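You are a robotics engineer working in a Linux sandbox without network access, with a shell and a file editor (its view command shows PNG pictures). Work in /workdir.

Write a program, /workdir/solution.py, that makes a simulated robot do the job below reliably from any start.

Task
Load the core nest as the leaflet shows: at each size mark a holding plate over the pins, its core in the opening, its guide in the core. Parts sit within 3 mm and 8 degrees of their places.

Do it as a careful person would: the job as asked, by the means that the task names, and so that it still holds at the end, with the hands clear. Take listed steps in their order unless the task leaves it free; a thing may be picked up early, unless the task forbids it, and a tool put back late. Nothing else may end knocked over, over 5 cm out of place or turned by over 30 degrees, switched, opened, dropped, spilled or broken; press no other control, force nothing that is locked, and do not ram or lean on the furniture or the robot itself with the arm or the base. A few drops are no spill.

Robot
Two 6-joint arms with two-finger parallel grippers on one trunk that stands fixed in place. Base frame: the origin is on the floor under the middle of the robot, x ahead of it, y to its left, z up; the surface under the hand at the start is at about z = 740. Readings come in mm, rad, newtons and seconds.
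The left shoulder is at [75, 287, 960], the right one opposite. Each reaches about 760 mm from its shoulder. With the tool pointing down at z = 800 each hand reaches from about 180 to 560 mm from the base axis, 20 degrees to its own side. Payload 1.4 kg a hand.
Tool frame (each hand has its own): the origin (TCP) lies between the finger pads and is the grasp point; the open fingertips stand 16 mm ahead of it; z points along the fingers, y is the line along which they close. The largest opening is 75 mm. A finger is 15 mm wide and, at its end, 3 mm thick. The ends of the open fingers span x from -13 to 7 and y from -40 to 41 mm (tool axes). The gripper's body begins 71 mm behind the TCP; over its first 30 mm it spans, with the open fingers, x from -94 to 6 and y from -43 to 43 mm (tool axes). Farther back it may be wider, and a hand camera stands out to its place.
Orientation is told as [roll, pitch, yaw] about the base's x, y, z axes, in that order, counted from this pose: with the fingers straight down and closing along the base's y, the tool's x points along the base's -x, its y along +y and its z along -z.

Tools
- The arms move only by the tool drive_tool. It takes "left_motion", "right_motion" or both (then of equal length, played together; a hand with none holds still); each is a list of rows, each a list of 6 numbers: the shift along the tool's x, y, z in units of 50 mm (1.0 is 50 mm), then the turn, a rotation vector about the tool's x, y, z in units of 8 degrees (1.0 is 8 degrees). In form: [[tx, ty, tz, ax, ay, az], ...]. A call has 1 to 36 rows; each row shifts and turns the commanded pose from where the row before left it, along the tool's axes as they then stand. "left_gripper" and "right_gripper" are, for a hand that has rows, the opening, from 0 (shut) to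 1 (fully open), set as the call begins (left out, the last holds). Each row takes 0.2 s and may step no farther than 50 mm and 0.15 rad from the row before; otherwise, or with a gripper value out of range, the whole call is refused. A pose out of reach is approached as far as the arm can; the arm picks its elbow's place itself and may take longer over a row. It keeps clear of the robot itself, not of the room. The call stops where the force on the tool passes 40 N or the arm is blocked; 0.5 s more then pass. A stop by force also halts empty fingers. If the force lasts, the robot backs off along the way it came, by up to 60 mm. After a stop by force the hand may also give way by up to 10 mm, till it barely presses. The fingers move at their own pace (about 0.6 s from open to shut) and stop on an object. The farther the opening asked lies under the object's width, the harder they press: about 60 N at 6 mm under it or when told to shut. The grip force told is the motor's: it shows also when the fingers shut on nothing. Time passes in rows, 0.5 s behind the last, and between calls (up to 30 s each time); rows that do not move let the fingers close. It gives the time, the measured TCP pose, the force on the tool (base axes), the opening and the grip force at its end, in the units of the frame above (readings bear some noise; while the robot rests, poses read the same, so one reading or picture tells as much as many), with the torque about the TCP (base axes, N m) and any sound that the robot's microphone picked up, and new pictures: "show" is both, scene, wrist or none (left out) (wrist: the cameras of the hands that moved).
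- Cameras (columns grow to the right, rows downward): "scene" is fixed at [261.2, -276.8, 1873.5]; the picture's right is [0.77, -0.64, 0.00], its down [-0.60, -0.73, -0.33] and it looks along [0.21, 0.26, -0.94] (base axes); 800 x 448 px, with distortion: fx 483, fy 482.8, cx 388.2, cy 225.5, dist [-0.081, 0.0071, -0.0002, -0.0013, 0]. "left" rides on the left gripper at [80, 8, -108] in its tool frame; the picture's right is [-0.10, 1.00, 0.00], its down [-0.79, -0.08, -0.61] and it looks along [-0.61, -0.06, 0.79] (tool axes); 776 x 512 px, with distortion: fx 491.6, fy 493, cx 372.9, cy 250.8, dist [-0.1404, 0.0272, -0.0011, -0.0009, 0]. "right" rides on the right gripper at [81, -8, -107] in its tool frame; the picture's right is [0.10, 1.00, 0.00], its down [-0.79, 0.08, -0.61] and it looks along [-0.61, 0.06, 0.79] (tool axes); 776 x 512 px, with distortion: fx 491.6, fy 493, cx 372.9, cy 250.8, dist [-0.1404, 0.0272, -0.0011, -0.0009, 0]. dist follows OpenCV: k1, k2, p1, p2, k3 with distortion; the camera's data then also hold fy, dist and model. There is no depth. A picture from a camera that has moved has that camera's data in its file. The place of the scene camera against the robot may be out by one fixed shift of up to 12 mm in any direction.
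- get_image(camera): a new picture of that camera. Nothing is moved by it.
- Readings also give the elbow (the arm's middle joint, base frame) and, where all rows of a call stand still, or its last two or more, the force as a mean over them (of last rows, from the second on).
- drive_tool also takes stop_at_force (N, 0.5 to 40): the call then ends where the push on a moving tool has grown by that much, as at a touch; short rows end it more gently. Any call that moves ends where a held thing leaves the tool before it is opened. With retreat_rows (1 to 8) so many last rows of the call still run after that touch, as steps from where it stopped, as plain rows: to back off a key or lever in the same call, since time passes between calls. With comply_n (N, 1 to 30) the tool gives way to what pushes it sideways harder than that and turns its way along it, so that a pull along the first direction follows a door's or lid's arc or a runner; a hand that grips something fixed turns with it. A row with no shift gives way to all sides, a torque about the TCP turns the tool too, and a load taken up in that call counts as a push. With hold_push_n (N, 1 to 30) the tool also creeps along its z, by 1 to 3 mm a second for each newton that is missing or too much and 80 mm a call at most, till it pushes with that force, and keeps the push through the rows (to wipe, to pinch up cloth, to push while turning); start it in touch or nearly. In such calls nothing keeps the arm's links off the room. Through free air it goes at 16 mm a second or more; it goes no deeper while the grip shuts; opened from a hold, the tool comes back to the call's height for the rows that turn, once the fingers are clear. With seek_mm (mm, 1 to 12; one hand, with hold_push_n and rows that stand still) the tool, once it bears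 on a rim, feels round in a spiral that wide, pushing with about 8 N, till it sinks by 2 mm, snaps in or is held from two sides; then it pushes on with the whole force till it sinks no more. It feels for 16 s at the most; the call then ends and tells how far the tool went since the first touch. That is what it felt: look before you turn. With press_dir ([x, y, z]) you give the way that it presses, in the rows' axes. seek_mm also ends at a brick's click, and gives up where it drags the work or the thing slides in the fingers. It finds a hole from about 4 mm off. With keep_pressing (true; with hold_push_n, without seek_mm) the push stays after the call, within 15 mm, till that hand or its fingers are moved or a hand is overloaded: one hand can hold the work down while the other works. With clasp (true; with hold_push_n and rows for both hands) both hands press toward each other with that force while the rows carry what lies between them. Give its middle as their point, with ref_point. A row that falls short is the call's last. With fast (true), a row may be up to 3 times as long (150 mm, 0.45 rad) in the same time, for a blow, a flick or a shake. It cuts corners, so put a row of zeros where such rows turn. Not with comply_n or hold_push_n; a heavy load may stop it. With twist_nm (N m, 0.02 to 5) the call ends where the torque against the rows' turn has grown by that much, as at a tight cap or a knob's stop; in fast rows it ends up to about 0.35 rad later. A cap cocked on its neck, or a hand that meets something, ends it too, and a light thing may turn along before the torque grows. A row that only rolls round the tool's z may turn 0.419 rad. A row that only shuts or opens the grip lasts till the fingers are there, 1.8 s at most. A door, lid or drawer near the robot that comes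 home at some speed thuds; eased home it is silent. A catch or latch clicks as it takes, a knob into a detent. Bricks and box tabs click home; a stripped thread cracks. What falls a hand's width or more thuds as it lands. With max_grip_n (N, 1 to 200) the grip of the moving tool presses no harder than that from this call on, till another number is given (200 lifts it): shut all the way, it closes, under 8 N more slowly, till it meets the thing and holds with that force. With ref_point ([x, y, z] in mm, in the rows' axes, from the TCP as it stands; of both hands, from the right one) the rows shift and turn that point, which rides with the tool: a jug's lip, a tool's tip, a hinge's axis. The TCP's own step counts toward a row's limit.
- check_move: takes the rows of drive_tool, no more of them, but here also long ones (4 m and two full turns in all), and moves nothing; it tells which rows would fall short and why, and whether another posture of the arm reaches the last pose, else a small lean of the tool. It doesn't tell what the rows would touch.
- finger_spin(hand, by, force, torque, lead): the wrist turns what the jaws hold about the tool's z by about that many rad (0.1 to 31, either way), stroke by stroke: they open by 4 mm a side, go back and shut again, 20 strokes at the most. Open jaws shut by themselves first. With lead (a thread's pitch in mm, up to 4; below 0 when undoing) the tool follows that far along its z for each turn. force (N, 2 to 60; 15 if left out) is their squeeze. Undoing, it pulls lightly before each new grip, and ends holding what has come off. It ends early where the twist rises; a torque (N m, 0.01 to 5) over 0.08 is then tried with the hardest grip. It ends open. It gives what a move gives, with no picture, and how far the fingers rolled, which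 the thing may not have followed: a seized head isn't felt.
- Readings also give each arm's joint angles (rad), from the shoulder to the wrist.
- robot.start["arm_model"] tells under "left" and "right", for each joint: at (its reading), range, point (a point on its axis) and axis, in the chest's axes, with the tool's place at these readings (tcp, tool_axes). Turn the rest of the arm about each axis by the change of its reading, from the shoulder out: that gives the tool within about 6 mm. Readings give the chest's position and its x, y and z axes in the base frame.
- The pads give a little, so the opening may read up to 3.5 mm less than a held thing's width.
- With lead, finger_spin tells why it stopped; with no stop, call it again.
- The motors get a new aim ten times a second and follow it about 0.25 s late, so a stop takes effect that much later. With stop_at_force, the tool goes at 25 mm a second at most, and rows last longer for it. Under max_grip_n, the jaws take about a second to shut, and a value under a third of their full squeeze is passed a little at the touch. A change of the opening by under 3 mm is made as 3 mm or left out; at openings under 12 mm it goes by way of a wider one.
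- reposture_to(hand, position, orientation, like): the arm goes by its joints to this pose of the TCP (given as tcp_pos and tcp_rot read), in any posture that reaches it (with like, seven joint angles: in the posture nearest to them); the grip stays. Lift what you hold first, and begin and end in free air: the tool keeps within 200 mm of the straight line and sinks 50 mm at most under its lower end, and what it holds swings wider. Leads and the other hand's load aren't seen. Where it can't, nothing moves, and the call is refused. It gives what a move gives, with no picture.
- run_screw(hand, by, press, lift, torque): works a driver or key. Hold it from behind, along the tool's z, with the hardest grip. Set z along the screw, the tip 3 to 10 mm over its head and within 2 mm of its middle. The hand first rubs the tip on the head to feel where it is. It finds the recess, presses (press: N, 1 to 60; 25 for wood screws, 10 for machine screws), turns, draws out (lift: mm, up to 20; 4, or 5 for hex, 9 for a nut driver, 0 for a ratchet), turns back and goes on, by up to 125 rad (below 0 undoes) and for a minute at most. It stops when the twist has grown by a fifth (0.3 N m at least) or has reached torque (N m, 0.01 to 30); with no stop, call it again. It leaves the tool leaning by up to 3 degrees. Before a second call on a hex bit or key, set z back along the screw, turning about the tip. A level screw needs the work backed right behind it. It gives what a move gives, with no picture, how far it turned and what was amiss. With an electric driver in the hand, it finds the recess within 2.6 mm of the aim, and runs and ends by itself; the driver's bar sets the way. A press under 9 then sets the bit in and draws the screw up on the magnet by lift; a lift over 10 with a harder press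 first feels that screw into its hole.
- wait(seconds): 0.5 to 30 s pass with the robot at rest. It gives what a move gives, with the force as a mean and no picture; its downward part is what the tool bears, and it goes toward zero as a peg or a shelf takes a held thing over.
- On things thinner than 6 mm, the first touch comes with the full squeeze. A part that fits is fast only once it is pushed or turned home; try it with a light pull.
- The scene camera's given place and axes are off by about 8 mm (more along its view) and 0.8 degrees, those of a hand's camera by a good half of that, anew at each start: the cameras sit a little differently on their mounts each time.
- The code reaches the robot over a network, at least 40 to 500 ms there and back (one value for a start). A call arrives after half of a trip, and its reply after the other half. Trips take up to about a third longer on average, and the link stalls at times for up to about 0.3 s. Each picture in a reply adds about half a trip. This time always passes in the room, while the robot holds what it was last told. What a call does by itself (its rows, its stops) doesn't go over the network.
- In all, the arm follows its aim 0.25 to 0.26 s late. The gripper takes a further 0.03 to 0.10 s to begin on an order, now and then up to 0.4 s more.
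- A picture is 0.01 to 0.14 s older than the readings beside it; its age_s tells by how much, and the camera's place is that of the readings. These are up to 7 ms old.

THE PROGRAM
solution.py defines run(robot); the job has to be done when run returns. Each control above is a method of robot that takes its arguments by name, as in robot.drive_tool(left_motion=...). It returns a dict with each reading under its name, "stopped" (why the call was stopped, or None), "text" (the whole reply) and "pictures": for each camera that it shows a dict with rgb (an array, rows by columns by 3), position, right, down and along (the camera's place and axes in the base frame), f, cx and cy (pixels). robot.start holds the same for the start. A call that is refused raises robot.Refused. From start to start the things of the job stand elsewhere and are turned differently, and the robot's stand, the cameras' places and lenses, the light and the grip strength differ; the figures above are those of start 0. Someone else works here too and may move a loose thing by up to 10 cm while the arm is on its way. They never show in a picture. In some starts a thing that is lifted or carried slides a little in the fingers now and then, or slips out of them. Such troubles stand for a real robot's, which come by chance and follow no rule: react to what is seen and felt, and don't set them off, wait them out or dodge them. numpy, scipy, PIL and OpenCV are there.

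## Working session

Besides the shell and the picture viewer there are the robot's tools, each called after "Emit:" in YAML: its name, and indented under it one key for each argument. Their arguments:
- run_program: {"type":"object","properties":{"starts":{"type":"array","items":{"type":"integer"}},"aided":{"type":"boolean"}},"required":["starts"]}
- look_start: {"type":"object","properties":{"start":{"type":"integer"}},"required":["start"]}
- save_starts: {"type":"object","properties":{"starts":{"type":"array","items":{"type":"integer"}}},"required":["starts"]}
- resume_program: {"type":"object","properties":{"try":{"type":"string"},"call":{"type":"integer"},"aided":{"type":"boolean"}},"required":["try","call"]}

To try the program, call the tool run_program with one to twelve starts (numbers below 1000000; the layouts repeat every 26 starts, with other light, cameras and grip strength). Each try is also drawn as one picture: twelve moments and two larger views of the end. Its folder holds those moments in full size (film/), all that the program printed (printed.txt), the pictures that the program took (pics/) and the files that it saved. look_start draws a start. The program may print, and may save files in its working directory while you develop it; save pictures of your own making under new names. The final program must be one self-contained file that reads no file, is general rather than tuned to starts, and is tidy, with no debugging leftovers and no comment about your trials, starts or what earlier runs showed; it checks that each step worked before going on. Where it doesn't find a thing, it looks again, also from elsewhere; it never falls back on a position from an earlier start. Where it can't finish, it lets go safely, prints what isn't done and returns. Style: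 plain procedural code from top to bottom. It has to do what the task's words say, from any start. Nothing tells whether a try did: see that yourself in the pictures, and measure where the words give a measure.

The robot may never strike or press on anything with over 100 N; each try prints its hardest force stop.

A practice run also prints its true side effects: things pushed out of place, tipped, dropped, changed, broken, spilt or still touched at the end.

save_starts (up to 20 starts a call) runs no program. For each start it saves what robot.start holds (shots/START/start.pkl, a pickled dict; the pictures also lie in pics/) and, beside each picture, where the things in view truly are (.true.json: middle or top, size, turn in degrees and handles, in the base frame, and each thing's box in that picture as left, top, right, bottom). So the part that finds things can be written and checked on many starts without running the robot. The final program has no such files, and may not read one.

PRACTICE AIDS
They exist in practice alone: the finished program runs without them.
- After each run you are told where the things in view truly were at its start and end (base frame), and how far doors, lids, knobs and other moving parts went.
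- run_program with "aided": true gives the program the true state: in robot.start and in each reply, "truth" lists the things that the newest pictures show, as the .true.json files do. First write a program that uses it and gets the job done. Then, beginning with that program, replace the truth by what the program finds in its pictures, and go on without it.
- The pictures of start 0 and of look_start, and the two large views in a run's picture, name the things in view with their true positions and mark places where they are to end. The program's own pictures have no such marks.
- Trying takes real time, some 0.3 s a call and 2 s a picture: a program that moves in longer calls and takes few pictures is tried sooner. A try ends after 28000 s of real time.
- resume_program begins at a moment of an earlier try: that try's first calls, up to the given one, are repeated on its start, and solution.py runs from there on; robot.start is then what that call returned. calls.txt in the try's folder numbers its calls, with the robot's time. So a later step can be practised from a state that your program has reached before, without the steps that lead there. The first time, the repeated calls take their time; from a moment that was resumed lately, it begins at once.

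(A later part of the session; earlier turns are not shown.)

```bash
cd /workdir && ls && wc -l src/*.py dev/*.py && cat build.sh && cat src/a_geometry.py src/c_arm.py
```

```text
__pycache__
build.sh
dev
old
pics
runs
shots
solution.py
src
start0
tmp
   342 src/a_geometry.py
   227 src/b_vision.py
   240 src/c_arm.py
   195 src/d_room.py
   188 src/e_find.py
   127 src/f_plan.py
   132 src/g_skills.py
    98 src/h_job.py
    48 dev/base.py
     8 dev/calls.py
   125 dev/debug.py
    34 dev/e1.py
    29 dev/e2.py
    43 dev/e3.py
    22 dev/lag.py
    37 dev/lib.py
    10 dev/mont.py
     9 dev/show.py
    85 dev/vis.py
    33 dev/x1.py
    17 dev/x10.py
    15 dev/x11.py
    25 dev/x2.py
    13 dev/x3.py
    58 dev/x4.py
    12 dev/x5.py
    52 dev/x6.py
    16 dev/x7.py
    35 dev/x8.py
    28 dev/x9.py
  2303 total
#!/bin/sh
cd /workdir; cat src/*.py dev/debug.py "$@" > solution.py; python3 -m py_compile solution.py
"""Loads the core nest: three holding plates, then their cores, then their guides.

The hand cameras do the measuring. Edge models of the nest and the parts are fitted to the
pictures; the nest serves to calibrate both arms, and a held part is steered onto its seat by
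seeing the two in one picture. Lengths are in mm, angles in rad, poses are 4 x 4 matrices.
"""
from types import SimpleNamespace

import cv2
import numpy as np
from scipy.optimize import least_squares
from scipy.spatial.transform import Rotation

DEG = np.pi / 180
HANDS = ("left", "right")
SIZES = ("small", "medium", "large")
KINDS = ("plate", "core", "guide")
NEST = ("nest", 1)  # a thing's name is (kind, size)

# The nest's origin is the middle of its top, with x from the small mark to the large one.
# A part's origin is the middle of its underside; a plate's x runs through its pin holes.
NEST_TOP = 782.0
NEST_HEIGHT = 42.0
STAND_HEIGHT = 28.0
PITCH = 126.0
PIN_X, PIN_HEIGHT = 42.0, 15.0
PLATE_RADIUS = 52.0
CORE_HALF = (21.0, 25.0, 29.0)
BORE = (10.85, 13.35, 15.85)
SLOT_END = (16.4, 19.9, 23.4)
FLANGE = (14.0, 16.5, 19.0)
PLAY = 0.38
STEM_RADIUS = 8.0
HEIGHT = {"plate": 10.0, "core": 26.0, "guide": 44.0}
FACE_Z = {"plate": 10.0, "core": 26.0, "guide": 24.0}  # the widest face that looks up
SEAT_Z = {"plate": 0.0, "core": 0.0, "guide": 6.0}
RIM_Z = {"plate": PIN_HEIGHT, "core": 10.0, "guide": 26.0}
WEIGHT = {"plate": (5.1, 4.5, 3.8), "core": (2.4, 3.3, 4.4), "guide": (0.2, 0.2, 0.3)}  # N
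TURNS = {"plate": 2, "core": 4, "guide": 24}  # ways round in which a part fits

# The gripper, in the tool frame.
DOWN = np.diag([-1.0, 1.0, -1.0])
TIP = np.array([0.5, 0.0, 16.0])
FULL_OPENING = 75.0
FINGER_Z = (-58.0, -35.0, -8.0, 16.0)
FINGER_BACK = (-90.0, -60.0, -28.0, -6.0)
FINGER_THICKNESS = (28.0, 18.5, 7.0, 2.8)


# ---------------------------------------------------------------- poses

def pose(rotation=np.eye(3), position=(0, 0, 0)):
    T = np.eye(4)
    T[:3, :3], T[:3, 3] = rotation, position
    return T


def rot(vector):
    return cv2.Rodrigues(np.asarray(vector, float))[0]


def rotvec(R):
    return Rotation.from_matrix(R).as_rotvec()


def inv(T):
    return pose(T[:3, :3].T, -T[:3, :3].T @ T[:3, 3])


def apply(T, points):
    return points @ T[:3, :3].T + T[:3, 3]


def shift(x=0.0, y=0.0, z=0.0):
    return pose(position=(x, y, z))


def flat(position, yaw=0.0):
    return pose(rot([0, 0, yaw]), position)


def twist(x):
    """The pose with the rotation vector x[:3] and the position x[3:]."""
    return pose(rot(x[:3]), x[3:6])


def untwist(T):
    return np.r_[rotvec(T[:3, :3]), T[:3, 3]]


def yaw_of(T):
    return np.arctan2(T[1, 0] - T[0, 1], T[0, 0] + T[1, 1])


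def tilt_of(T):
    return np.arccos(np.clip(T[2, 2], -1, 1))


def upright(T):
    return flat(T[:3, 3], yaw_of(T))


def is_level(T):
    return tilt_of(T) < 4 * DEG


def is_toppled(T):
    return tilt_of(T) > 45 * DEG


def settled(T):
    """A measured pose, set level if it nearly is."""
    return upright(T) if is_level(T) else T


def turned(T, angle):
    return T @ flat((0, 0, 0), angle)


def lifted(T, height):
    return shift(z=height) @ T


def wrap(angle, period=2 * np.pi):
    return (angle + period / 2) % period - period / 2


def tool_axes(yaw, lean=0.0):
    """Fingers down, then leaning ahead, then turned about the vertical."""
    return rot([0, 0, yaw]) @ rot([0, -lean, 0]) @ DOWN


def grid(*axes):
    return np.stack(np.meshgrid(*axes, indexing="ij"), -1).reshape(-1, len(axes)).astype(float)


# ---------------------------------------------------------------- shapes
# An edge point is a row: place (3), tangent (3), direction of the darker side (3, zero if
# unknown), and a flag for the middle of a yellow line.

def edge_rows(places, tangents, darker=0.0, yellow=0.0):
    rows = np.zeros((len(places), 10))
    rows[:, :3], rows[:, 3:6], rows[:, 6:9], rows[:, 9] = places, tangents, darker, yellow
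    return rows


def level_curve(places, normals, z, darker, yellow=0.0):
    """Edge points from complex places and outward normals; darker is 1 outside, -1 inside."""
    outward = np.c_[normals.real, normals.imag, np.zeros(len(places))]
    return edge_rows(np.c_[places.real, places.imag, np.full(len(places), z)],
                     np.cross([0, 0, 1], outward), darker * outward, yellow)


def arc(radius, z, angles, darker=0, x=0.0):
    normals = np.exp(1j * np.asarray(angles))
    return level_curve(x + radius * normals, normals, z, darker)


def circle(radius, z, count, darker=0, x=0.0):
    return arc(radius, z, np.arange(count) * 2 * np.pi / count, darker, x)


def rounded_square(half, radius, z, darker=0, x=0.0, yellow=0.0):
    along = np.linspace(-0.9, 0.9, 10) * (half - radius)
    corner = np.exp(1j * (np.arange(4) + 0.5) * np.pi / 8)
    quarters = 1j ** np.arange(4)[:, None]
    places = np.r_[half + 1j * along, (half - radius) * (1 + 1j) + radius * corner] * quarters
    normals = np.r_[np.ones(10), corner] * quarters
    return level_curve(x + places.ravel(), normals.ravel(), z, darker, yellow)


def line(start, end, count, darker=0.0):
    start, end = np.array(start, float), np.array(end, float)
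    places = start + (np.arange(count)[:, None] + 0.5) / count * (end - start)
    return edge_rows(places, (end - start) / np.linalg.norm(end - start), darker)


def nest_edges(eye):
    edges = []
    for side in (-1, 1):  # the top's edges count where the camera sees no side face below them
        if side * eye[1] < 50:
            edges.append(line((-186, side * 59.6, -0.3), (186, side * 59.6, -0.3), 40, (0, -side, 0)))
        if side * eye[0] < 150:
            edges.append(line((side * 186.3, -58, -0.3), (side * 186.3, 58, -0.3), 8, (-side, 0, 0)))
    for size in range(3):
        x = (size - 1) * PITCH
        edges.append(rounded_square(CORE_HALF[size] - 0.6, 7.8, 0.4, x=x, yellow=1))
        for z, side in ((-4.6, 1), (-27.2, -1)):
            edges.append(line((x - 42, -60.8, z), (x + 42, -60.8, z), 7, (0, 0, side)))
            end = x + 42.4 * side
            edges.append(line((end, -60.8, -5), (end, -60.8, -27), 4, (side, 0, 0)))
    return edges


def plate_edges(size, eye):
    half = CORE_HALF[size] + PLAY
    return [circle(PLATE_RADIUS, 10, 72, 1), rounded_square(half, 8.9, 10, -1),
            circle(4.3, 10, 10, -1, PIN_X), circle(4.3, 10, 10, -1, -PIN_X),
            circle(PLATE_RADIUS, 0, 48, -1)]


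def flanks(centre, radius, eye, low, high, count):
    """The two lines in which a camera sees an upright cylinder end, by their complex normals."""
    toward = eye[0] + 1j * eye[1] - centre
    graze = np.arccos(min(1.0, radius / (abs(toward) + 1e-6)))
    normals = np.exp(1j * (np.angle(toward) + np.array([-graze, graze])))
    return [(normal, line((place.real, place.imag, low), (place.real, place.imag, high), count))
            for normal, place in zip(normals, centre + radius * normals)]


def core_edges(size, eye):
    half, teeth = CORE_HALF[size], np.arange(12) * 30 * DEG
    face = 26 if eye[2] > 13 else 0
    edges = [rounded_square(half, 8.5, face, 0 if sees_side(eye) else 1)]
    if abs(eye[2] - face) > 0.12 * np.hypot(*eye[:2]):
        edges += [arc(BORE[size], face, np.r_[teeth - 0.1, teeth + 0.1], -1),
                  arc(SLOT_END[size], face, teeth + 15 * DEG, -1)]
        for side in (-1, 1):
            outward = np.exp(1j * (teeth + (15 + 7 * side) * DEG))
            edges.append(level_curve((SLOT_END[size] - 2) * outward, 1j * outward, face, -side))
    edges.append(rounded_square(half, 8.5, 26 - face, -1))
    if sees_side(eye):
        for corner in (1 + 1j) * 1j ** np.arange(4):
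            edges += [flank for normal, flank in flanks((half - 8.5) * corner, 8.5, eye, 1, 25, 10)
                      if abs(np.angle(normal / corner)) < 45 * DEG]
    return edges


def guide_edges(size, eye):
    body, angles = BORE[size] - PLAY, np.arange(48) * 7.5 * DEG
    across = eye[0] * np.cos(angles) + eye[1] * np.sin(angles)

    def rim(radius, z, below, above):
        """A corner of the profile, between normals at these slopes, where it is an outline."""
        shows = [(across - radius) * np.cos(slope * DEG) + (eye[2] - z) * np.sin(slope * DEG) > 0
                 for slope in (below, above)]
        return arc(radius, z, angles[shows[0] != shows[1]])

    edges = [rim(body - 2, 0, -90, -45), rim(body, 2, -45, 0), circle(FLANGE[size], 23.5, 48)]
    if sees_side(eye):
        edges += [rim(FLANGE[size], 20.3, -90, 0), rim(STEM_RADIUS, 42.5, 0, 45)[::2],
                  rim(6.5, 44, 45, 90)[::2]]
    else:
        far = np.arctan2(eye[1], eye[0]) + np.linspace(2.4, 3.9, 6)
        edges.append(arc(6.5, 44, angles[::2] if np.linalg.norm(eye) < 250 else far))
    return edges + [flank for _, flank in flanks(0, body, eye, 3, 19, 9)
                    + flanks(0, STEM_RADIUS, eye, 26, 42, 6)]


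def sees_side(eye):
    return eye[2] - 20 < 0.6 * np.hypot(*eye[:2])


def edges_of(name, eye):
    """The edge points of a thing for a camera at eye, all in the thing's own frame."""
    kind, size = name
    shapes = {"plate": plate_edges, "core": core_edges, "guide": guide_edges}
    return np.vstack(nest_edges(eye) if name == NEST else shapes[kind](size, eye))


def grip_width(name):
    kind, size = name
    wall = PLATE_RADIUS - CORE_HALF[size] - PLAY
    return {"plate": wall, "core": 2 * CORE_HALF[size], "guide": 2 * STEM_RADIUS}[kind]


def finger_edges(opening):
    """The outline of the two fingers' ends as their own camera sees it."""
    edges = []
    for side in (-1, 1):
        y, inward = side * opening / 2, (0, -side, 0)
        edges += [line((6.8, y + side * 2.8, 15), (6.5, y + side * 6.6, -5), 12, inward),
                  line((6.2, y + side * 7.5, -10), (5.8, y + side * 16.1, -30), 10, inward),
                  line((6.5, y + side * 0.3, 16), (6.5, y + side * 1.5, 16), 4, (0, 0, -1)),
                  line((-7.0, y, 14), (-26.1, y, -10), 14, (0, side, 0)),
                  line((4.0, y, 16), (-4.7, y, 16), 4, (0, side, 0))]
    return np.vstack(edges)


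def prism(outline_distance, z, low, high):
    vertical = np.maximum(low - z, z - high)
    inside = np.minimum(np.maximum(outline_distance, vertical), 0)
    return inside + np.hypot(np.maximum(outline_distance, 0), np.maximum(vertical, 0))


def box_distance(x, y, half_x, half_y, radius=0.0):
    return prism(np.abs(x) - half_x + radius, y, radius - half_y, half_y - radius) - radius


def distance_to(name, points):
    """The distance of points from a thing (negative inside), in the thing's own frame."""
    kind, size = name
    x, y, z = np.moveaxis(points, -1, 0)
    radial, half = np.hypot(x, y), CORE_HALF[size]
    if kind == "plate":
        opening = box_distance(x, y, half + PLAY, half + PLAY, 8.9)
        return prism(np.maximum(radial - PLATE_RADIUS, -opening), z, 0, 10)
    if kind == "core":
        return prism(np.maximum(box_distance(x, y, half, half, 8.5), BORE[size] - radial), z, 0, 26)
    if kind == "guide":
        return np.min([prism(radial - BORE[size] + PLAY + np.clip(2 - z, 0, 2), z, 0, 20),
                       prism(radial - FLANGE[size], z, 20, 23.5),
                       prism(radial - STEM_RADIUS, z, 20, 43)], axis=0)
    pin = np.abs(np.abs(x) - PITCH * (np.abs(x) > PITCH / 2)) - PIN_X
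    return np.min([prism(box_distance(x, y, 186.5, 60), z, -30, 0),
                   prism(box_distance(x, y, 214, 66), z, -NEST_HEIGHT, -30),
                   prism(np.hypot(pin, y) - 4, z, 0, PIN_HEIGHT)], axis=0)


def inside_gripper(points, opening, margin):
    x, y, z = np.moveaxis(points, -1, 0)
    beyond = np.abs(y) - opening / 2
    finger = ((z < 16 + margin) & (z > -58) & (x < 6.5 + margin) & (beyond > -margin)
              & (x > np.interp(z, FINGER_Z, FINGER_BACK) - margin)
              & (beyond < np.interp(z, FINGER_Z, FINGER_THICKNESS) + margin))
    return finger | ((z < -53) & (x < 9) & (x > -94) & (np.abs(y) < 70))


def gripper_points(opening):
    """Points spread over the fingers, the body, the wrist and the camera."""
    z, across, out, side = grid(np.linspace(-58, 16, 16), np.linspace(0, 1, 5), (0, 1), (-1, 1)).T
    thickness = np.interp(z, FINGER_Z, FINGER_THICKNESS)
    fingers = np.c_[6.5 + across * (np.interp(z, FINGER_Z, FINGER_BACK) - 6.5),
                    side * (opening / 2 + out * thickness), z]
    half = max(45.0, opening / 2 + 28)
    body = grid(np.linspace(-94, 8, 6), np.linspace(-half, half, 7), (-60, -80, -100))
    wrist = grid((-85, -44, -3), (-40, 0, 40), (-130, -170, -210))
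    camera = grid((30, 50, 68, 80, 94), (-20, 0, 20), (-120, -96))
    return np.vstack([fingers, body, wrist, camera])


def part_points(name):
    """Points spread over a part's outside."""
    kind, size = name
    if kind == "core":
        rings = [rounded_square(CORE_HALF[size], 8.5, z)[::2] for z in (0, 26)]
    elif kind == "plate":
        rings = [circle(PLATE_RADIUS, z, 24) for z in (0, 10)]
    else:
        rings = [circle(radius, z, 16) for radius, z in (
            (BORE[size] - 2, 0), (BORE[size], 2), (FLANGE[size], 22), (STEM_RADIUS, 44))]
    return np.vstack(rings)[:, :3]


# ---------------------------------------------------------------- arms

JOINTS = [0, 1, 3, 4, 5, 6]
FRICTION = np.array([2.2, 13.5, 5, 5, 4.5, 4.3]) * 1e-3  # how far each joint trails its command
STIFFNESS = np.array([80, 80, 80, 10, 10, 10]) * 1e3  # N mm / rad
LEAST_ELBOW = 0.45
SHOULDER = (75.0, 287.0)
SHUT_GRIPPER = gripper_points(0)
ROW_UNITS = np.array([8 * DEG] * 3 + [50.0] * 3)
STILL = [[0.0] * 6] * 3


class Mishap(Exception):
    """A move was stopped or fell short, or the held part has left the fingers."""


def nearest_rotation(columns):
    u, _, vt = np.linalg.svd(np.array(columns, float).T)
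    return u @ vt


def about(axis, point, angle):
    R = rot(axis * angle)
    return pose(R, point - R @ point)


def angle_about(axis, start, end):
    sine = np.linalg.det([axis, start, end])
    return np.arctan2(sine, start @ end - (start @ axis) * (end @ axis))


def read_pose(reply, hand):
    turn = Rotation.from_euler("xyz", reply[hand + "_tcp_rot"]).as_matrix()
    return pose(turn @ DOWN, reply[hand + "_tcp_pos"])


def make_arm(robot, hand):
    start, model = robot.start, robot.start["arm_model"][hand]
    at, limits, points, axes = (np.array(model[key], float)[JOINTS]
                                for key in ("at", "range", "point", "axis"))
    axes /= np.linalg.norm(axes, axis=1, keepdims=True)
    points += start["chest position"]
    points[4] = points[5] + axes[5] * ((points[4] - points[5]) @ axes[5])  # the wrist's centre
    tool = pose(nearest_rotation(model["tool_axes"]), np.add(model["tcp"], start["chest position"]))
    picture = start["pictures"][hand]
    camera = pose(nearest_rotation([picture[key] for key in ("right", "down", "along")]),
                  picture["position"])
    arm = SimpleNamespace(robot=robot, hand=hand, at=at, limits=limits, points=points, axes=axes,
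                          tool=tool, mount=inv(read_pose(start, hand)) @ camera,
                          errors=np.zeros(14), sightings=[], held=None, in_hand=None,
                          pressing=0.0, upset=False, keep_off=np.full(2, np.inf))
    take_readings(arm, start)
    arm.command = arm.joints
    return arm


def forward(arm, joints):
    """The tool's pose, as the robot would read it, at these joint angles."""
    T = np.eye(4)
    for axis, point, angle in zip(arm.axes, arm.points, joints - arm.at):
        T = T @ about(axis, point, angle)
    return T @ arm.tool


def inverse(arm, T, least_elbow=0.0):
    """The joint angles for a pose; for one too far out, those of the nearest with its axes."""
    up, pitch, _, _, side, roll = arm.axes
    foot, shoulder, elbow, wrist, centre, _ = arm.points
    move = T @ inv(arm.tool)
    swing = angle_about(up, centre - foot, apply(move, centre) - foot)
    move = about(up, foot, -swing) @ move
    along = move[:3, :3] @ roll
    square = angle_about(side, roll, pitch)
    sway = square - np.sign(square) * np.arccos(np.clip(pitch @ along, -1, 1))
    slope = angle_about(pitch, rot(side * sway) @ roll, along)
    spin = roll @ rotvec(rot(-side * sway) @ rot(-pitch * slope) @ move[:3, :3])
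    target = apply(move, centre) - rot(pitch * slope) @ (centre - wrist) - shoulder
    upper, fore = elbow - shoulder, wrist - elbow
    cosine = (target @ target - upper @ upper - fore @ fore) / 2
    cosine /= np.linalg.norm(upper) * np.linalg.norm(fore)
    bend = np.arccos(np.clip(cosine, -1, 1)) - angle_about(pitch, upper, fore)
    bend = max(bend, least_elbow - arm.at[2])
    lift = angle_about(pitch, upper + rot(pitch * bend) @ fore, target)
    return wrap(arm.at + (swing, lift, bend, slope - lift - bend, sway, spin))


def corrections(errors):
    """An arm's errors as the pose of its base, its joints' offsets and the pose of its tool."""
    return flat(errors[:3], errors[3]), np.r_[0, errors[4:8], 0], twist(errors[8:])


def tool_pose(arm, joints=None, errors=None):
    """Where the tool truly is."""
    base, offsets, end = corrections(arm.errors if errors is None else errors)
    return base @ forward(arm, (arm.joints if joints is None else joints) + offsets) @ end


def joints_for(arm, T):
    """The joint angles that bring the tool truly to T."""
    base, offsets, end = corrections(arm.errors)
    return inverse(arm, inv(base) @ T @ inv(end), LEAST_ELBOW + offsets[2]) - offsets


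def body_clearance(points):
    """How far these points stay from the robot's trunk and shoulders."""
    x, y, z = points.T
    shoulders = np.hypot(x - SHOULDER[0], np.abs(y) - SHOULDER[1]) - 55
    return np.minimum(np.maximum(x - 175, z - 930), np.maximum(shoulders, z - 1100)).min()


def strain(arm, T):
    """How near to its joints' limits a pose brings an arm; infinite if it is out of reach."""
    joints = joints_for(arm, T)
    room = np.minimum(joints - arm.limits[:, 0], arm.limits[:, 1] - joints)
    room[2] = min(room[2], joints[2] - LEAST_ELBOW - 0.3)
    if (room.min() < 0.06 or np.linalg.norm(T[:2, 3] - arm.keep_off) < 240
            or body_clearance(apply(forward(arm, joints), SHUT_GRIPPER)) < 5):
        return np.inf
    return np.sum(1 / (room + 0.3))


def take_readings(arm, reply):
    arm.reply = reply
    arm.joints = inverse(arm, read_pose(reply, arm.hand))
    arm.opening = reply[arm.hand + "_width"]


def sag(arm, joints):
    """How far each joint gives under the held part's weight, or as the fingertips press down."""
    point, load = TIP, -arm.pressing
    if arm.held:
        kind, size = arm.held
        point, load = arm.in_hand[:3, 3], WEIGHT[kind][size]
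    heights = np.array([apply(forward(arm, joints + step), point)[2]
                        for step in np.eye(7, 6) * 1e-3])
    return load * (heights[:6] - heights[6]) / 1e-3 / STIFFNESS


def push_of(arm):
    """How far the command lies below the tool, beyond what the load accounts for."""
    return (forward(arm, arm.joints) - forward(arm, arm.command - sag(arm, arm.joints)))[2, 3]


def rows_along(here, poses):
    """The rows of drive_tool that lead the commanded pose from here through these poses."""
    rows = []
    for T in poses:
        step = np.round(untwist(inv(here) @ T) / ROW_UNITS, 3)
        rows.append(np.roll(step, 3).tolist())
        here = here @ twist(step * ROW_UNITS)
    return rows


def rows_through(arm, commands, pace):
    """The rows that lead through these joint angles and ease into the last."""
    most = pace * np.array([0.07, 0.07, 0.07, 26.0, 26.0, 26.0])
    steps = [commands[0]]
    for start, end in zip(commands, commands[1:]):
        poses = [forward(arm, joints) for joints in np.linspace(start, end, 5)]
        longest = max(np.abs(untwist(inv(a) @ b) / most).max() for a, b in zip(poses, poses[1:]))
        steps += list(np.linspace(start, end, int(4 * longest) + 2)[1:])
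    steps[-1:] = [steps[-1] + share * (steps[-2] - steps[-1]) for share in (0.45, 0.15, 0)]
    return rows_along(forward(arm, steps[0]), [forward(arm, joints) for joints in steps[1:]])


def is_holding(arm, name):
    return -4 < arm.opening - grip_width(name) < 2


def expect(arm, all_well):
    if not all_well:
        arm.upset = True
        raise Mishap


def play(arm, rows, opening=None):
    """Sends rows to an arm, and checks that they ran and that it still has what it held."""
    orders = {}
    if opening is not None:
        orders[arm.hand + "_gripper"] = float(np.clip(opening / FULL_OPENING, 0, 1))
    for first in range(0, len(rows), 36):
        orders[arm.hand + "_motion"] = rows[first:first + 36]
        take_readings(arm, arm.robot.drive_tool(**orders))
        stopped = arm.reply["stopped"] or "out of reach" in arm.reply["text"]
        if stopped:
            arm.command = arm.joints
        expect(arm, not stopped and (not arm.held or is_holding(arm, arm.held)))


def drive(arm, path, opening=None, pace=1.0):
    """Moves an arm through these joint angles, leading each joint by its friction and its load."""
    commands, here = [arm.command], arm.joints
    lead = np.clip(arm.command - sag(arm, here) - here, -FRICTION - 0.015, FRICTION + 0.015)
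    for joints in np.clip(path, arm.limits[:, 0] + 0.05, arm.limits[:, 1] - 0.05):
        heading = np.sign(joints - here) * (np.abs(joints - here) > 1e-3)
        known = heading * lead if len(path) == 1 else 0  # a short step keeps the lag that it finds
        lead = np.where(heading, heading * np.maximum(known, FRICTION), lead)
        if np.abs(here + lead + sag(arm, here) - commands[-1]).max() > 1e-3:
            commands.append(here + lead + sag(arm, here))
        commands.append(joints + lead + sag(arm, joints))
        here = joints
    commands[1:] = np.clip(commands[1:], arm.limits[:, 0] + 0.03, arm.limits[:, 1] - 0.03)
    arm.command = commands[-1]
    play(arm, rows_through(arm, commands, pace), opening)
    expect(arm, np.linalg.norm((forward(arm, here) - forward(arm, arm.joints))[:3, 3]) < 28)


def nudge(arm, change, count=1):
    """Applies a small change of pose to the command, with no lead, so many times over."""
    here, step = forward(arm, arm.command), inv(tool_pose(arm)) @ change @ tool_pose(arm)
    poses = [here @ np.linalg.matrix_power(step, k + 1) for k in range(count)]
    arm.command = inverse(arm, poses[-1])
    play(arm, rows_along(here, poses))


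def relax(arm):
    """Takes all the push out of an arm."""
    rows, arm.command = rows_through(arm, [arm.command, arm.joints], 0.5), arm.joints
    play(arm, rows)


def set_fingers(arm, opening):
    play(arm, STILL, opening)


def command_afresh(arm):
    """Tells the arm outright where to be, so that the rows that follow start from a known pose."""
    command = arm.joints + sag(arm, arm.joints)
    T = forward(arm, command)
    turn = Rotation.from_matrix(T[:3, :3] @ DOWN).as_euler("xyz")
    try:
        reply = arm.robot.reposture_to(hand=arm.hand, position=T[:3, 3].tolist(),
                                       orientation=turn.tolist(),
                                       like=arm.reply[arm.hand + "_joint angles"])
    except arm.robot.Refused:
        return
    take_readings(arm, reply)
    arm.command = command
```

```bash
cd /workdir && cat src/d_room.py
```

```text
# ---------------------------------------------------------------- getting about

TABLE = NEST_TOP - NEST_HEIGHT
TRAVEL_LEVEL = TABLE + 56  # above the guides and the plates on their stand


def carried_points(arm, opening):
    """Points over the gripper and what it holds, in the tool frame."""
    points = [gripper_points(opening)]
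    if arm.held:
        points.append(apply(arm.in_hand, part_points(arm.held)))
    return np.vstack(points)


def clearance(job, points, spared=()):
    """How far these points stay from the robot, the leaflet, the wall and the known things."""
    gaps = [body_clearance(points) + 10]
    if NEST in job.things:
        ahead, aside, up = (points - job.things[NEST][:3, 3]).T
        gaps.append(np.maximum(105 + 0.4 * up - ahead, np.abs(aside - 75) - 270).min())
        gaps.append(570 - aside.max())
    gaps += [distance_to(name, apply(inv(T), points)).min()
             for name, T in job.things.items() if name not in spared]
    return min(gaps)


def straight(arm, start, end):
    """The joint angles along a straight line between two poses."""
    step = untwist(inv(start) @ end)
    count = int(np.linalg.norm(step[3:]) / 14) + 1
    return [joints_for(arm, start @ twist(step * share))
            for share in np.linspace(0, 1, count + 1)[1:]]


def move_to(arm, goal, within=np.inf, pace=0.4):
    """Moves the tool straight to a pose, and again till it is within this distance of it."""
    for _ in range(5):
        drive(arm, straight(arm, tool_pose(arm), goal), pace=pace)
        if np.linalg.norm(tool_pose(arm)[:3, 3] - goal[:3, 3]) < within:
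            return True
    return False


def travel(job, arm, goal, opening=None):
    """Brings the tool to a pose in free air, before or over whatever lies between."""
    start = tool_pose(arm)
    points = carried_points(arm, arm.opening if opening is None else max(opening, arm.opening))
    for level, detour in grid(TRAVEL_LEVEL + np.arange(0, 160, 15), (0, 50, 100)):
        first, last = (lifted(T, max(0, level - apply(T, points)[:, 2].min()))
                       for T in (start, goal))
        corners = [joints_for(arm, first), joints_for(arm, last)]
        middle = shift(x=-detour) @ tool_pose(arm, np.mean(corners, 0))
        if detour and np.isfinite(strain(arm, middle)):
            corners.insert(1, joints_for(arm, middle))
        across = np.vstack([np.linspace(a, b, 15) for a, b in zip(corners, corners[1:])])
        swept = np.vstack([apply(tool_pose(arm, joints), points) for joints in across[1:-1]])
        if swept[:, 2].min() > TRAVEL_LEVEL - 3 and clearance(job, swept, [arm.held]) > 18:
            break
    drive(arm, straight(arm, start, first) + corners[1:] + straight(arm, last, goal), opening)


def park(job, arm):
    """Puts a hand high up at its own side, and has the other hand keep off that place."""
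    middle, aside = (job.things[NEST][1, 3], 450) if NEST in job.things else (0, 380)
    place = np.array([270, middle + np.sign(arm.points[0, 1]) * aside, 960])
    job.arms[arm.hand == "left"].keep_off = place[:2]
    travel(job, arm, pose(DOWN, place))


def take_turn(job, arm):
    """Moves the other arm out of the way."""
    if job.working not in (None, arm):
        park(job, job.working)
    job.working = arm


def look(arm):
    """What the hand's camera sees now."""
    picture = arm.robot.get_image(camera=arm.hand)["pictures"][arm.hand]
    return make_view(picture, tool_pose(arm), arm.mount, arm.opening)


def lookout(job, arm, place, distance, yaw, lean):
    """The pose from which the camera sees a place past the fingers, if the arm can get there."""
    axes = tool_axes(yaw, lean)
    T = pose(axes, place - axes @ (arm.mount[:3, 3] + distance * np.array([-0.44, 0, 0.9])))
    points = apply(T, SHUT_GRIPPER)
    clear = points[:, 2].min() > TRAVEL_LEVEL + 20 and clearance(job, points) > 25
    return T if clear and np.isfinite(strain(arm, T)) else None


def look_at(job, arm, place, distance, turn=0.0):
    """Takes a picture of a place from as steeply above as the arm can; None if it cannot."""
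    toward = place - arm.points[0]
    for lean in np.array([0, 8, -8, 16, -16, 24, 32, 40]) * DEG:
        T = lookout(job, arm, place, distance, np.arctan2(toward[1], toward[0]) + turn, lean)
        if T is not None:
            take_turn(job, arm)
            travel(job, arm, T, 0)
            return look(arm)
    return None


# ---------------------------------------------------------------- calibration

ERROR_SPREAD = np.r_[40, 40, 6, 8 * DEG, [2.5 * DEG] * 4, [3 * DEG] * 3, [6] * 3]
SIGHTING_SPREAD = np.r_[[0.25 * DEG] * 3, [0.8] * 3]


def find_fingers(arm, picture):
    """Where the camera truly sits, judged by the open fingers, and how well they fit."""
    view, edges = make_view(picture, pose(), arm.mount, FULL_OPENING), finger_edges(FULL_OPENING)
    pixels, normals = image_normals(view, edges[:, :3], edges[:, 3:6])
    darker = project(view, edges[:, :3] + 0.05 * edges[:, 6:9]) - pixels
    inward = 3 * normals * np.sign((darker * normals).sum(1, keepdims=True))
    shifts = grid(*[np.arange(-16, 16.1, 1.25)] * 3)
    pixels = project(view, edges[:, :3] + shifts[:, None])
    brightness = np.log(view.rgb.max(2) + 0.04)
    contrast = sample(brightness, pixels - inward) - sample(brightness, pixels + inward)
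    T = shift(*shifts[np.clip(contrast, -0.3, 0.3).mean(1).argmax()])
    T, quality = fit_edges(view, edges, T, T, np.array([1e-4] * 3 + [3] * 3), (4, 3, 2))
    return inv(T) @ arm.mount, quality


def calibrate_camera(job, arm):
    """Parks the arm and fixes its camera's place by the better of two pictures."""
    pictures = [arm.robot.start["pictures"][arm.hand]]
    command_afresh(arm)
    park(job, arm)
    pictures.append(look(arm).picture)
    arm.mount = max((find_fingers(arm, picture) for picture in pictures), key=lambda f: f[1])[0]
    return True


def find_nest(job, view, near, span):
    """Fits the nest within this span of a pose; None if it is not there."""
    turns = [turned(near, yaw) for yaw in np.arange(-15, 16, 3) * DEG]
    T = best_match(view, NEST, turns, level_shifts(span, 5), {}, blur=4.0)
    fit = fit_thing(view, NEST, T, {}, LOOSE, reach=18)
    fit = fit_thing(view, NEST, fit.pose, {}, LOOSE, reach=5)
    return fit.pose if fit.quality > 0.55 and fit.count > 70 else None


def add_sighting(job, arm, view, seen):
    """Refits the arm's errors to all its sightings of the nest, this one included."""
    def misfit(errors):
        gaps = [untwist(inv(job.things[NEST]) @ tool_pose(arm, joints, errors) @ nest)
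                for joints, nest in arm.sightings]
        return np.r_[(gaps / SIGHTING_SPREAD).ravel(), errors / ERROR_SPREAD]

    arm.sightings.append((arm.joints, inv(view.tool) @ seen))
    arm.errors = least_squares(misfit, arm.errors, x_scale=ERROR_SPREAD, loss="soft_l1").x


def search_nest(job):
    """Looks over the middle of the table till the nest is found."""
    for x, y in ((510, 0), (510, 150), (510, -150), (420, 60), (600, -60), (510, 300), (510, -300)):
        for arm in sorted(job.arms, key=lambda arm: abs(arm.points[0, 1] - y)):
            place = np.array([x, y, NEST_TOP])
            view = look_at(job, arm, place, 330, np.arctan2(arm.points[0, 1] - y, 700))
            seen = view and find_nest(job, view, flat(place, -90 * DEG), 130)
            if seen is not None:
                job.things[NEST] = flat((*seen[:2, 3], NEST_TOP), yaw_of(seen))
                for each in job.arms:
                    park(job, each)
                job.working = None
                return True
    return False


def calibrate_arm(job, arm):
    """Views the nest from postures that differ widely, and so learns the arm's errors."""
    nest = job.things[NEST]
    toward = nest[:3, 3] - arm.points[0]
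    facing = np.arctan2(toward[1], toward[0]) / 2
    poses = [lookout(job, arm, apply(nest, np.array([x, 0, 0])), distance, facing + turn, lean)
             for x, distance, turn, lean in grid((-50, 50), (320, 250, 190),
                                                 (0, -35 * DEG, 35 * DEG), (0, 0.2, 0.4, 0.55))]
    poses = [T for T in poses if T is not None]
    postures = np.array([joints_for(arm, T) for T in poses]) * (1, 1, 1, 1, 1, 0.5)
    novelty = np.full(len(poses), np.inf)
    take_turn(job, arm)
    for _ in range(min(12, len(poses))):
        chosen = novelty.argmax()
        novelty = np.minimum(novelty, np.linalg.norm(postures - postures[chosen], axis=1))
        travel(job, arm, poses[chosen], 0)
        view = look(arm)
        seen = find_nest(job, view, nest, 25 if arm.sightings else 75)
        if seen is not None:
            add_sighting(job, arm, view, seen)
        if len(arm.sightings) >= 6:
            break
    return len(arm.sightings) >= 3
```

```bash
cd /workdir && cat src/e_find.py src/f_plan.py
```

```text
# ---------------------------------------------------------------- finding the parts

LEVELS = {"plate": (TABLE + STAND_HEIGHT, TABLE), "core": (TABLE,), "guide": (TABLE,)}
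FALLEN = {"plate": ((0, 12, 25), (12, 35, 58)),  # tilts in degrees, heights of the middle
          "core": ((0, 20, 90), (20, 40, 60)),
          "guide": ((0, 45, 79, 120), (18, 40, 62))}
IN_HAND = np.array([3 * DEG, 3 * DEG, 4 * DEG, 3, 3, 3])  # how far a held part may have shifted

# Places to look at, from the nest, and those from which the search for each kind spreads out.
SWEEP = grid(range(-240, 201, 110), range(-600, 501, 120))
FIRST_LOOK = {"plate": (0, 380), "core": (-50, -340), "guide": (-50, -340)}
# Looks for a part that was lost: the place, from where it was last, the distance and the turn.
LOOKS_AFTER_LOSS = ((0, 0, 290, 0), (0, 0, 330, 60), (0, 0, 330, -60), (-160, 0, 330, 0),
                    (-80, 150, 330, 40), (-80, -150, 330, -40), (80, 150, 330, -40),
                    (80, -150, 330, 40), (140, 0, 330, 60), (140, 0, 330, -60))


def base_of(name):
    """The thing that a part is seated on."""
    kind, size = name
    return NEST if kind == "plate" else (KINDS[KINDS.index(kind) - 1], size)


def seat_of(job, name):
    kind, size = name
    along = (size - 1) * PITCH if kind == "plate" else 0
    return job.things[base_of(name)] @ shift(along, 0, SEAT_Z[kind])


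def seat_on(job, name, base, part):
    """A part's seat when its base is at this pose, the way round that is nearest to the part."""
    seat = base @ inv(job.things[base_of(name)]) @ seat_of(job, name)
    turn = yaw_of(inv(seat) @ part)
    if name[0] != "guide":
        turn -= wrap(turn, 2 * np.pi / TURNS[name[0]])
    return turned(seat, turn)


def lose(job, name):
    job.last_places[name] = job.things.pop(name)[:3, 3]
    job.seated.discard(name)


def match_near(view, name, T, span, things):
    return best_match(view, name, [settled(T)], level_shifts(span, min(2, span / 4)), things)


def refit(view, name, T, span, things):
    """Looks for a level thing within this span of a pose. Gives its pose, or None."""
    fit = fit_thing(view, name, match_near(view, name, T, span, things), things)
    return fit.pose if fit.seen else None


def see(job, view, name, span):
    """Looks for a loose part near its known place. Notes where it is, or that it is not there."""
    T = match_near(view, name, job.things[name], span, job.things)
    fit = fit_loose(view, name, T, job.things, RESTING if is_level(T) else SLANTED)
    if fit.seen:
        job.things[name] = fit.pose
    else:
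        lose(job, name)
    return fit.seen


def see_held(job, arm, view, things):
    """Measures how the held part sits in the fingers, also after it has slid in them."""
    name, T = arm.held, view.tool @ arm.in_hand
    fit = fit_thing(view, name, T, things, IN_HAND)
    if fit.quality < 0.66:
        swung = [about(view.tool[:3, 1], view.tool[:3, 3], angle) @ T
                 for angle in np.arange(-30, 31, 5) * DEG]
        slid = grid(np.arange(-14, 15, 1.5), [0], np.arange(-14, 15, 1.5)) @ view.tool[:3, :3].T
        other = fit_thing(view, name, best_match(view, name, swung, slid, {}), things, IN_HAND)
        if other.quality > fit.quality + 0.1:
            fit = other
    if fit.seen:
        arm.in_hand = inv(view.tool) @ fit.pose
    job.things[name] = view.tool @ arm.in_hand


def see_seated(job, view, name):
    """Whether a picture shows a part down on its seat. If so, it is noted as seated."""
    base, seat = job.things[base_of(name)], seat_of(job, name)
    seen = refit(view, base_of(name), base, 8, {**job.things, name: seat})
    slack = 5.0 if seen is None or name[0] == "plate" else 2.5
    base = base if seen is None else seen
    there = seat_on(job, name, base, seat)
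    T = refit(view, name, there, slack, {**job.things, base_of(name): base})
    if T is None or np.abs((inv(there) @ T)[:3, 3]).max() > slack or not is_level(T):
        return False
    job.things[name] = seat
    job.seated.add(name)
    return True


def spot_standing(job, view, name):
    """Looks all over a picture for a part that stands on the table or on the stand."""
    kind = name[0]
    for place in [place for z in LEVELS[kind] for place in likely_spots(view, name, z, 4)]:
        if any(np.linalg.norm(T[:2, 3] - place[:2]) < 20 for T in job.things.values()):
            continue
        fit = fit_upright(view, name, place, job.things)
        if fit.quality > QUALITY[kind] + 0.1 * (kind == "plate") and fit.count >= 44 and all(
                fit_upright(view, (kind, size), place, job.things).quality < fit.quality - 0.08
                for size in range(3) if size != name[1]):
            job.things[name] = fit.pose
            return True
    return False


def fallen_poses(kind):
    """Ways in which a dropped part may lie, with its middle over the origin."""
    tilts, heights = FALLEN[kind]
    poses = []
    for tilt in tilts:
        headings = {0: [0], 90: range(0, 180, 15)}.get(tilt, range(0, 360, 45 if tilt < 40 else 15))
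        yaws = [0] if kind == "guide" else range(0, 90, 18)
        for heading, yaw, height in grid(headings, yaws, heights):
            axes = rot([0, 0, heading * DEG]) @ rot([0, tilt * DEG, 0]) @ rot([0, 0, yaw * DEG])
            poses.append(pose(axes, (0, 0, height)) @ shift(z=-HEIGHT[kind] / 2))
    return poses


def is_plausible(job, view, name, T):
    """Whether a part at T rests on something, and is not a known one of another size."""
    points = apply(T, part_points(name))
    height = points[:, 2].min() - TABLE
    gap = min(distance_to(other, apply(inv(where), points)).min()
              for other, where in job.things.items())
    middle = np.array([0, 0, HEIGHT[name[0]] / 2])
    twins = [project(view, apply(where, middle)) - project(view, apply(T, middle))
             for other, where in job.things.items() if other[0] == name[0]]
    return (height > -8 and gap > -8 and (height < STAND_HEIGHT + 8 or gap < 8)
            and all(np.linalg.norm(twin) > 12 for twin in twins))


def spot_fallen(job, view, name, place):
    """Looks around a place for a part that may lie at any slant and on other things."""
    poses = [shift(*place + tile) @ T for tile in level_shifts(80, 80) for T in fallen_poses(name[0])]
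    fits = [fit_thing(view, name, best_match(view, name, [T], level_shifts(4.5, 1.5), {}), {}, LOOSE)
            for T in matches(view, name, poses, level_shifts(40, 5), {}, 3.5, 60)[:150]]
    fits = [fit_loose(view, name, fit.pose, job.things, LOOSE, 5) for fit in fits if fit.quality > 0.35]
    fits = [fit for fit in fits if fit.quality > 0.62 and fit.support > 40
            and is_plausible(job, view, name, fit.pose)]
    if fits:
        job.things[name] = max(fits, key=lambda fit: fit.support).pose
    return bool(fits)


def confirm(job, name):
    """Looks at a part that was spotted from nearer and from aside. Forgets it if it is not there."""
    T = job.things[name]
    for distance, turn in grid((250, 330), (30 * DEG, -30 * DEG, 0)):
        view = look_at(job, job.arms[int(T[1, 3] < 0)], T[:3, 3], distance, turn)
        if view:
            fit = fit_loose(view, name, match_near(view, name, T, 12, job.things), job.things, LOOSE)
            if fit.quality > 0.62 and fit.support > 24:
                job.things[name] = fit.pose
                return
    del job.things[name]


def spot(job, view, name, place):
    """Looks for a part in a picture of a place. One that was lost may lie anywhere, anyhow."""
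    if name not in job.last_places:
        spot_standing(job, view, name)
    elif base_of(name) in job.seated and see_seated(job, view, name):
        return
    elif spot_standing(job, view, name) or spot_fallen(job, view, name, place):
        confirm(job, name)


def survey(job, names):
    """Looks from place to place till these parts are all found. Tells whether they are."""
    around = SWEEP[np.argsort(np.linalg.norm(SWEEP - FIRST_LOOK[names[0][0]], axis=1))]
    looks = [(job.last_places[name][:2] + (x, y), distance, turn * DEG)
             for name in names if name in job.last_places
             for x, y, distance, turn in LOOKS_AFTER_LOSS]
    looks += [(place, 330, 0) for place in job.things[NEST][:2, 3] + around]
    for (x, y), distance, turn in looks:
        missing = [name for name in names if name not in job.things]
        place = np.array([x, y, TABLE])
        view = missing and look_at(job, job.arms[int(y < 0)], place, distance, turn)
        for name in missing if view else ():
            spot(job, view, name, place)
    return all(name in job.things for name in names)


# ---------------------------------------------------------------- planning a transfer

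TIP_LEVEL = {"plate": 1.5, "core": 15.5, "guide": 26.5}  # the fingertips over a part's underside
EASY_LEAN = 21 * DEG  # beyond it the camera sees a seat too flatly
DRAG_LENGTH = 80.0
LYING = {"plate": 0.0, "core": 90 * DEG, "guide": 79 * DEG}  # a part's tilt when on its side


def leans(least, most):
    return sorted(np.arange(least, most + 1e-6, 4 * DEG), key=abs)


def ways_round(name, T):
    """The poses in which a part looks as it does at T. A core on its side has no top."""
    count, ways = TURNS[name[0]], [T]
    if name[0] == "core" and is_toppled(T):
        ways.append(T @ pose(DOWN, (0, 0, HEIGHT["core"])))
    return [turned(way, 2 * np.pi * turn / count) for way in ways for turn in range(count)]


def grasps(name, lean):
    """The tool's poses, in a part's frame, for taking it: a plate by a wall, others centrally."""
    height = TIP_LEVEL[name[0]] + 7 * np.cos(lean) + 6.5 * abs(np.sin(lean))
    ways = [(0, 0)]
    if name[0] == "plate":
        middle = PLATE_RADIUS - grip_width(name) / 2
        ways = grid((90 * DEG, 0), (middle, -middle))
    return [flat((0, 0, height), yaw) @ pose(tool_axes(0, lean), (0, aside, 0)) @ shift(z=-9)
            for yaw, aside in ways]


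def has_room(job, name, T, grasp):
    """Whether the open gripper is clear of all else as it takes a part that lies at T."""
    points = gripper_points(grip_width(name) + 12)
    margins = 0.1 * (TIP[2] - points[:, 2])
    points = apply(T @ grasp, points)
    points[:, 2] -= margins
    floor = apply(T, part_points(name))[:, 2].min()
    return points[:, 2].min() > floor + 0.5 and clearance(job, points, [name]) > 1.0


def easiest(job, arm, name, places, grasp):
    """Of these (cost, place) pairs and the ways round, the easiest for an arm with this grasp."""
    options = [(cost + strain(arm, T @ grasp), T)
               for cost, place in places for T in ways_round(name, place)]
    for cost, T in sorted(options, key=lambda option: option[0]):
        if np.isinf(cost):
            break
        cost += strain(arm, lifted(T @ grasp, 35))
        if np.isfinite(cost) and has_room(job, name, T, grasp):
            return cost, T
    return np.inf, None


def plan_transfer(job, name, source, places, leans):
    """The first of these leans with which a grasp takes a part from its source to a place."""
    for lean in leans:
        plans = []
        for arm in job.arms:
            for grasp in grasps(name, lean):
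                cost, start = easiest(job, arm, name, [(0, source)], grasp)
                if np.isfinite(cost):
                    more, end = easiest(job, arm, name, places, grasp)
                    plans.append(SimpleNamespace(arm=arm, grasp=grasp, start=start, end=end,
                                                 lean=lean, cost=cost + more, seating=False))
        best = min(plans, key=lambda plan: plan.cost, default=None)
        if best and np.isfinite(best.cost):
            return best
    return None


def free_spots(job, name, tilt=0.0):
    """Places on the table before the nest where a part can be set down for a new grasp."""
    points, slant = part_points(name), twist([0, tilt, 0, 0, 0, 0])
    z = -NEST_HEIGHT - apply(slant, points)[:, 2].min()
    yaws = range(0, 360, 45) if tilt else range(0, 360 // TURNS[name[0]], 30)
    spots = [job.things[NEST] @ flat((x, y, z), yaw * DEG) @ slant
             for x, y, yaw in grid(range(-200, 201, 50), (-140, -175), yaws)]
    return [spot for spot in spots if clearance(job, apply(spot, points), [name]) > 18]


def choose_transfer(job, name, most_lean):
    """A plan that takes a part to its seat, or else to a spot from where that is easy."""
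    source, seat = settled(job.things[name]), [(0, seat_of(job, name))]
    best = plan_transfer(job, name, seat[0][1], seat, leans(0, 52 * DEG))
    if best is None:
        return None
    plan = plan_transfer(job, name, source, seat, leans(0, max(EASY_LEAN, best.lean + 4 * DEG)))
    if plan:
        plan.seating = True
        return plan
    onward = [(plan_transfer(job, name, spot, seat, leans(0, best.lean + 4 * DEG)), spot)
              for spot in free_spots(job, name)]
    spots = [(plan.cost / 2 + 5 * plan.lean, spot) for plan, spot in onward if plan]
    return plan_transfer(job, name, source, spots,
                         leans(0 if is_level(source) else -48 * DEG, most_lean))


def plan_laying(job, name):
    """A plan that moves a toppled part, still on its side, to where it can be stood up."""
    onward = [(plan_transfer(job, name, spot, [(0, spot)], [-40 * DEG]), spot)
              for spot in free_spots(job, name, LYING[name[0]])]
    spots = [(plan.cost / 2, spot) for plan, spot in onward if plan]
    return plan_transfer(job, name, job.things[name], spots, leans(32 * DEG, 88 * DEG)[::-1])


def plan_drag(job, name):
    """A way to draw a far core nearer, with the shut fingertips lying on their side in its bore."""
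    source = upright(job.things[name])
    arm = min(job.arms, key=lambda arm: np.linalg.norm(source[:3, 3] - arm.points[0]))
    bearing = np.arctan2(*(source[:3, 3] - arm.points[0])[1::-1])
    tip = source[:3, 3] + (0, 0, HEIGHT["core"] - 6)
    for lean, swerve, roll in grid(range(30, 67, 3), (0, 15, -15, 30, -30), (90, -90)) * DEG:
        axes = tool_axes(bearing + swerve, lean) @ rot([0, 0, roll])
        hook = pose(axes, tip - axes @ TIP)
        if not np.isfinite(strain(arm, hook) + strain(arm, lifted(hook, 35))):
            continue
        for turn in np.array([0, 15, -15, 30, -30, 45, -45]) * DEG:
            way = rot([0, 0, bearing + turn]) @ (-DRAG_LENGTH, 0, 0)
            points = np.vstack([apply(hook, SHUT_GRIPPER), apply(source, part_points(name))])
            swept = np.vstack([points + share * way for share in np.linspace(0.1, 1.1, 8)])
            if (abs(turn - swerve) < 20 * DEG and clearance(job, swept, [name]) > 8
                    and np.isfinite(strain(arm, shift(*way) @ hook))):
                return SimpleNamespace(arm=arm, hook=inv(source) @ hook, way=way)
    return None
```

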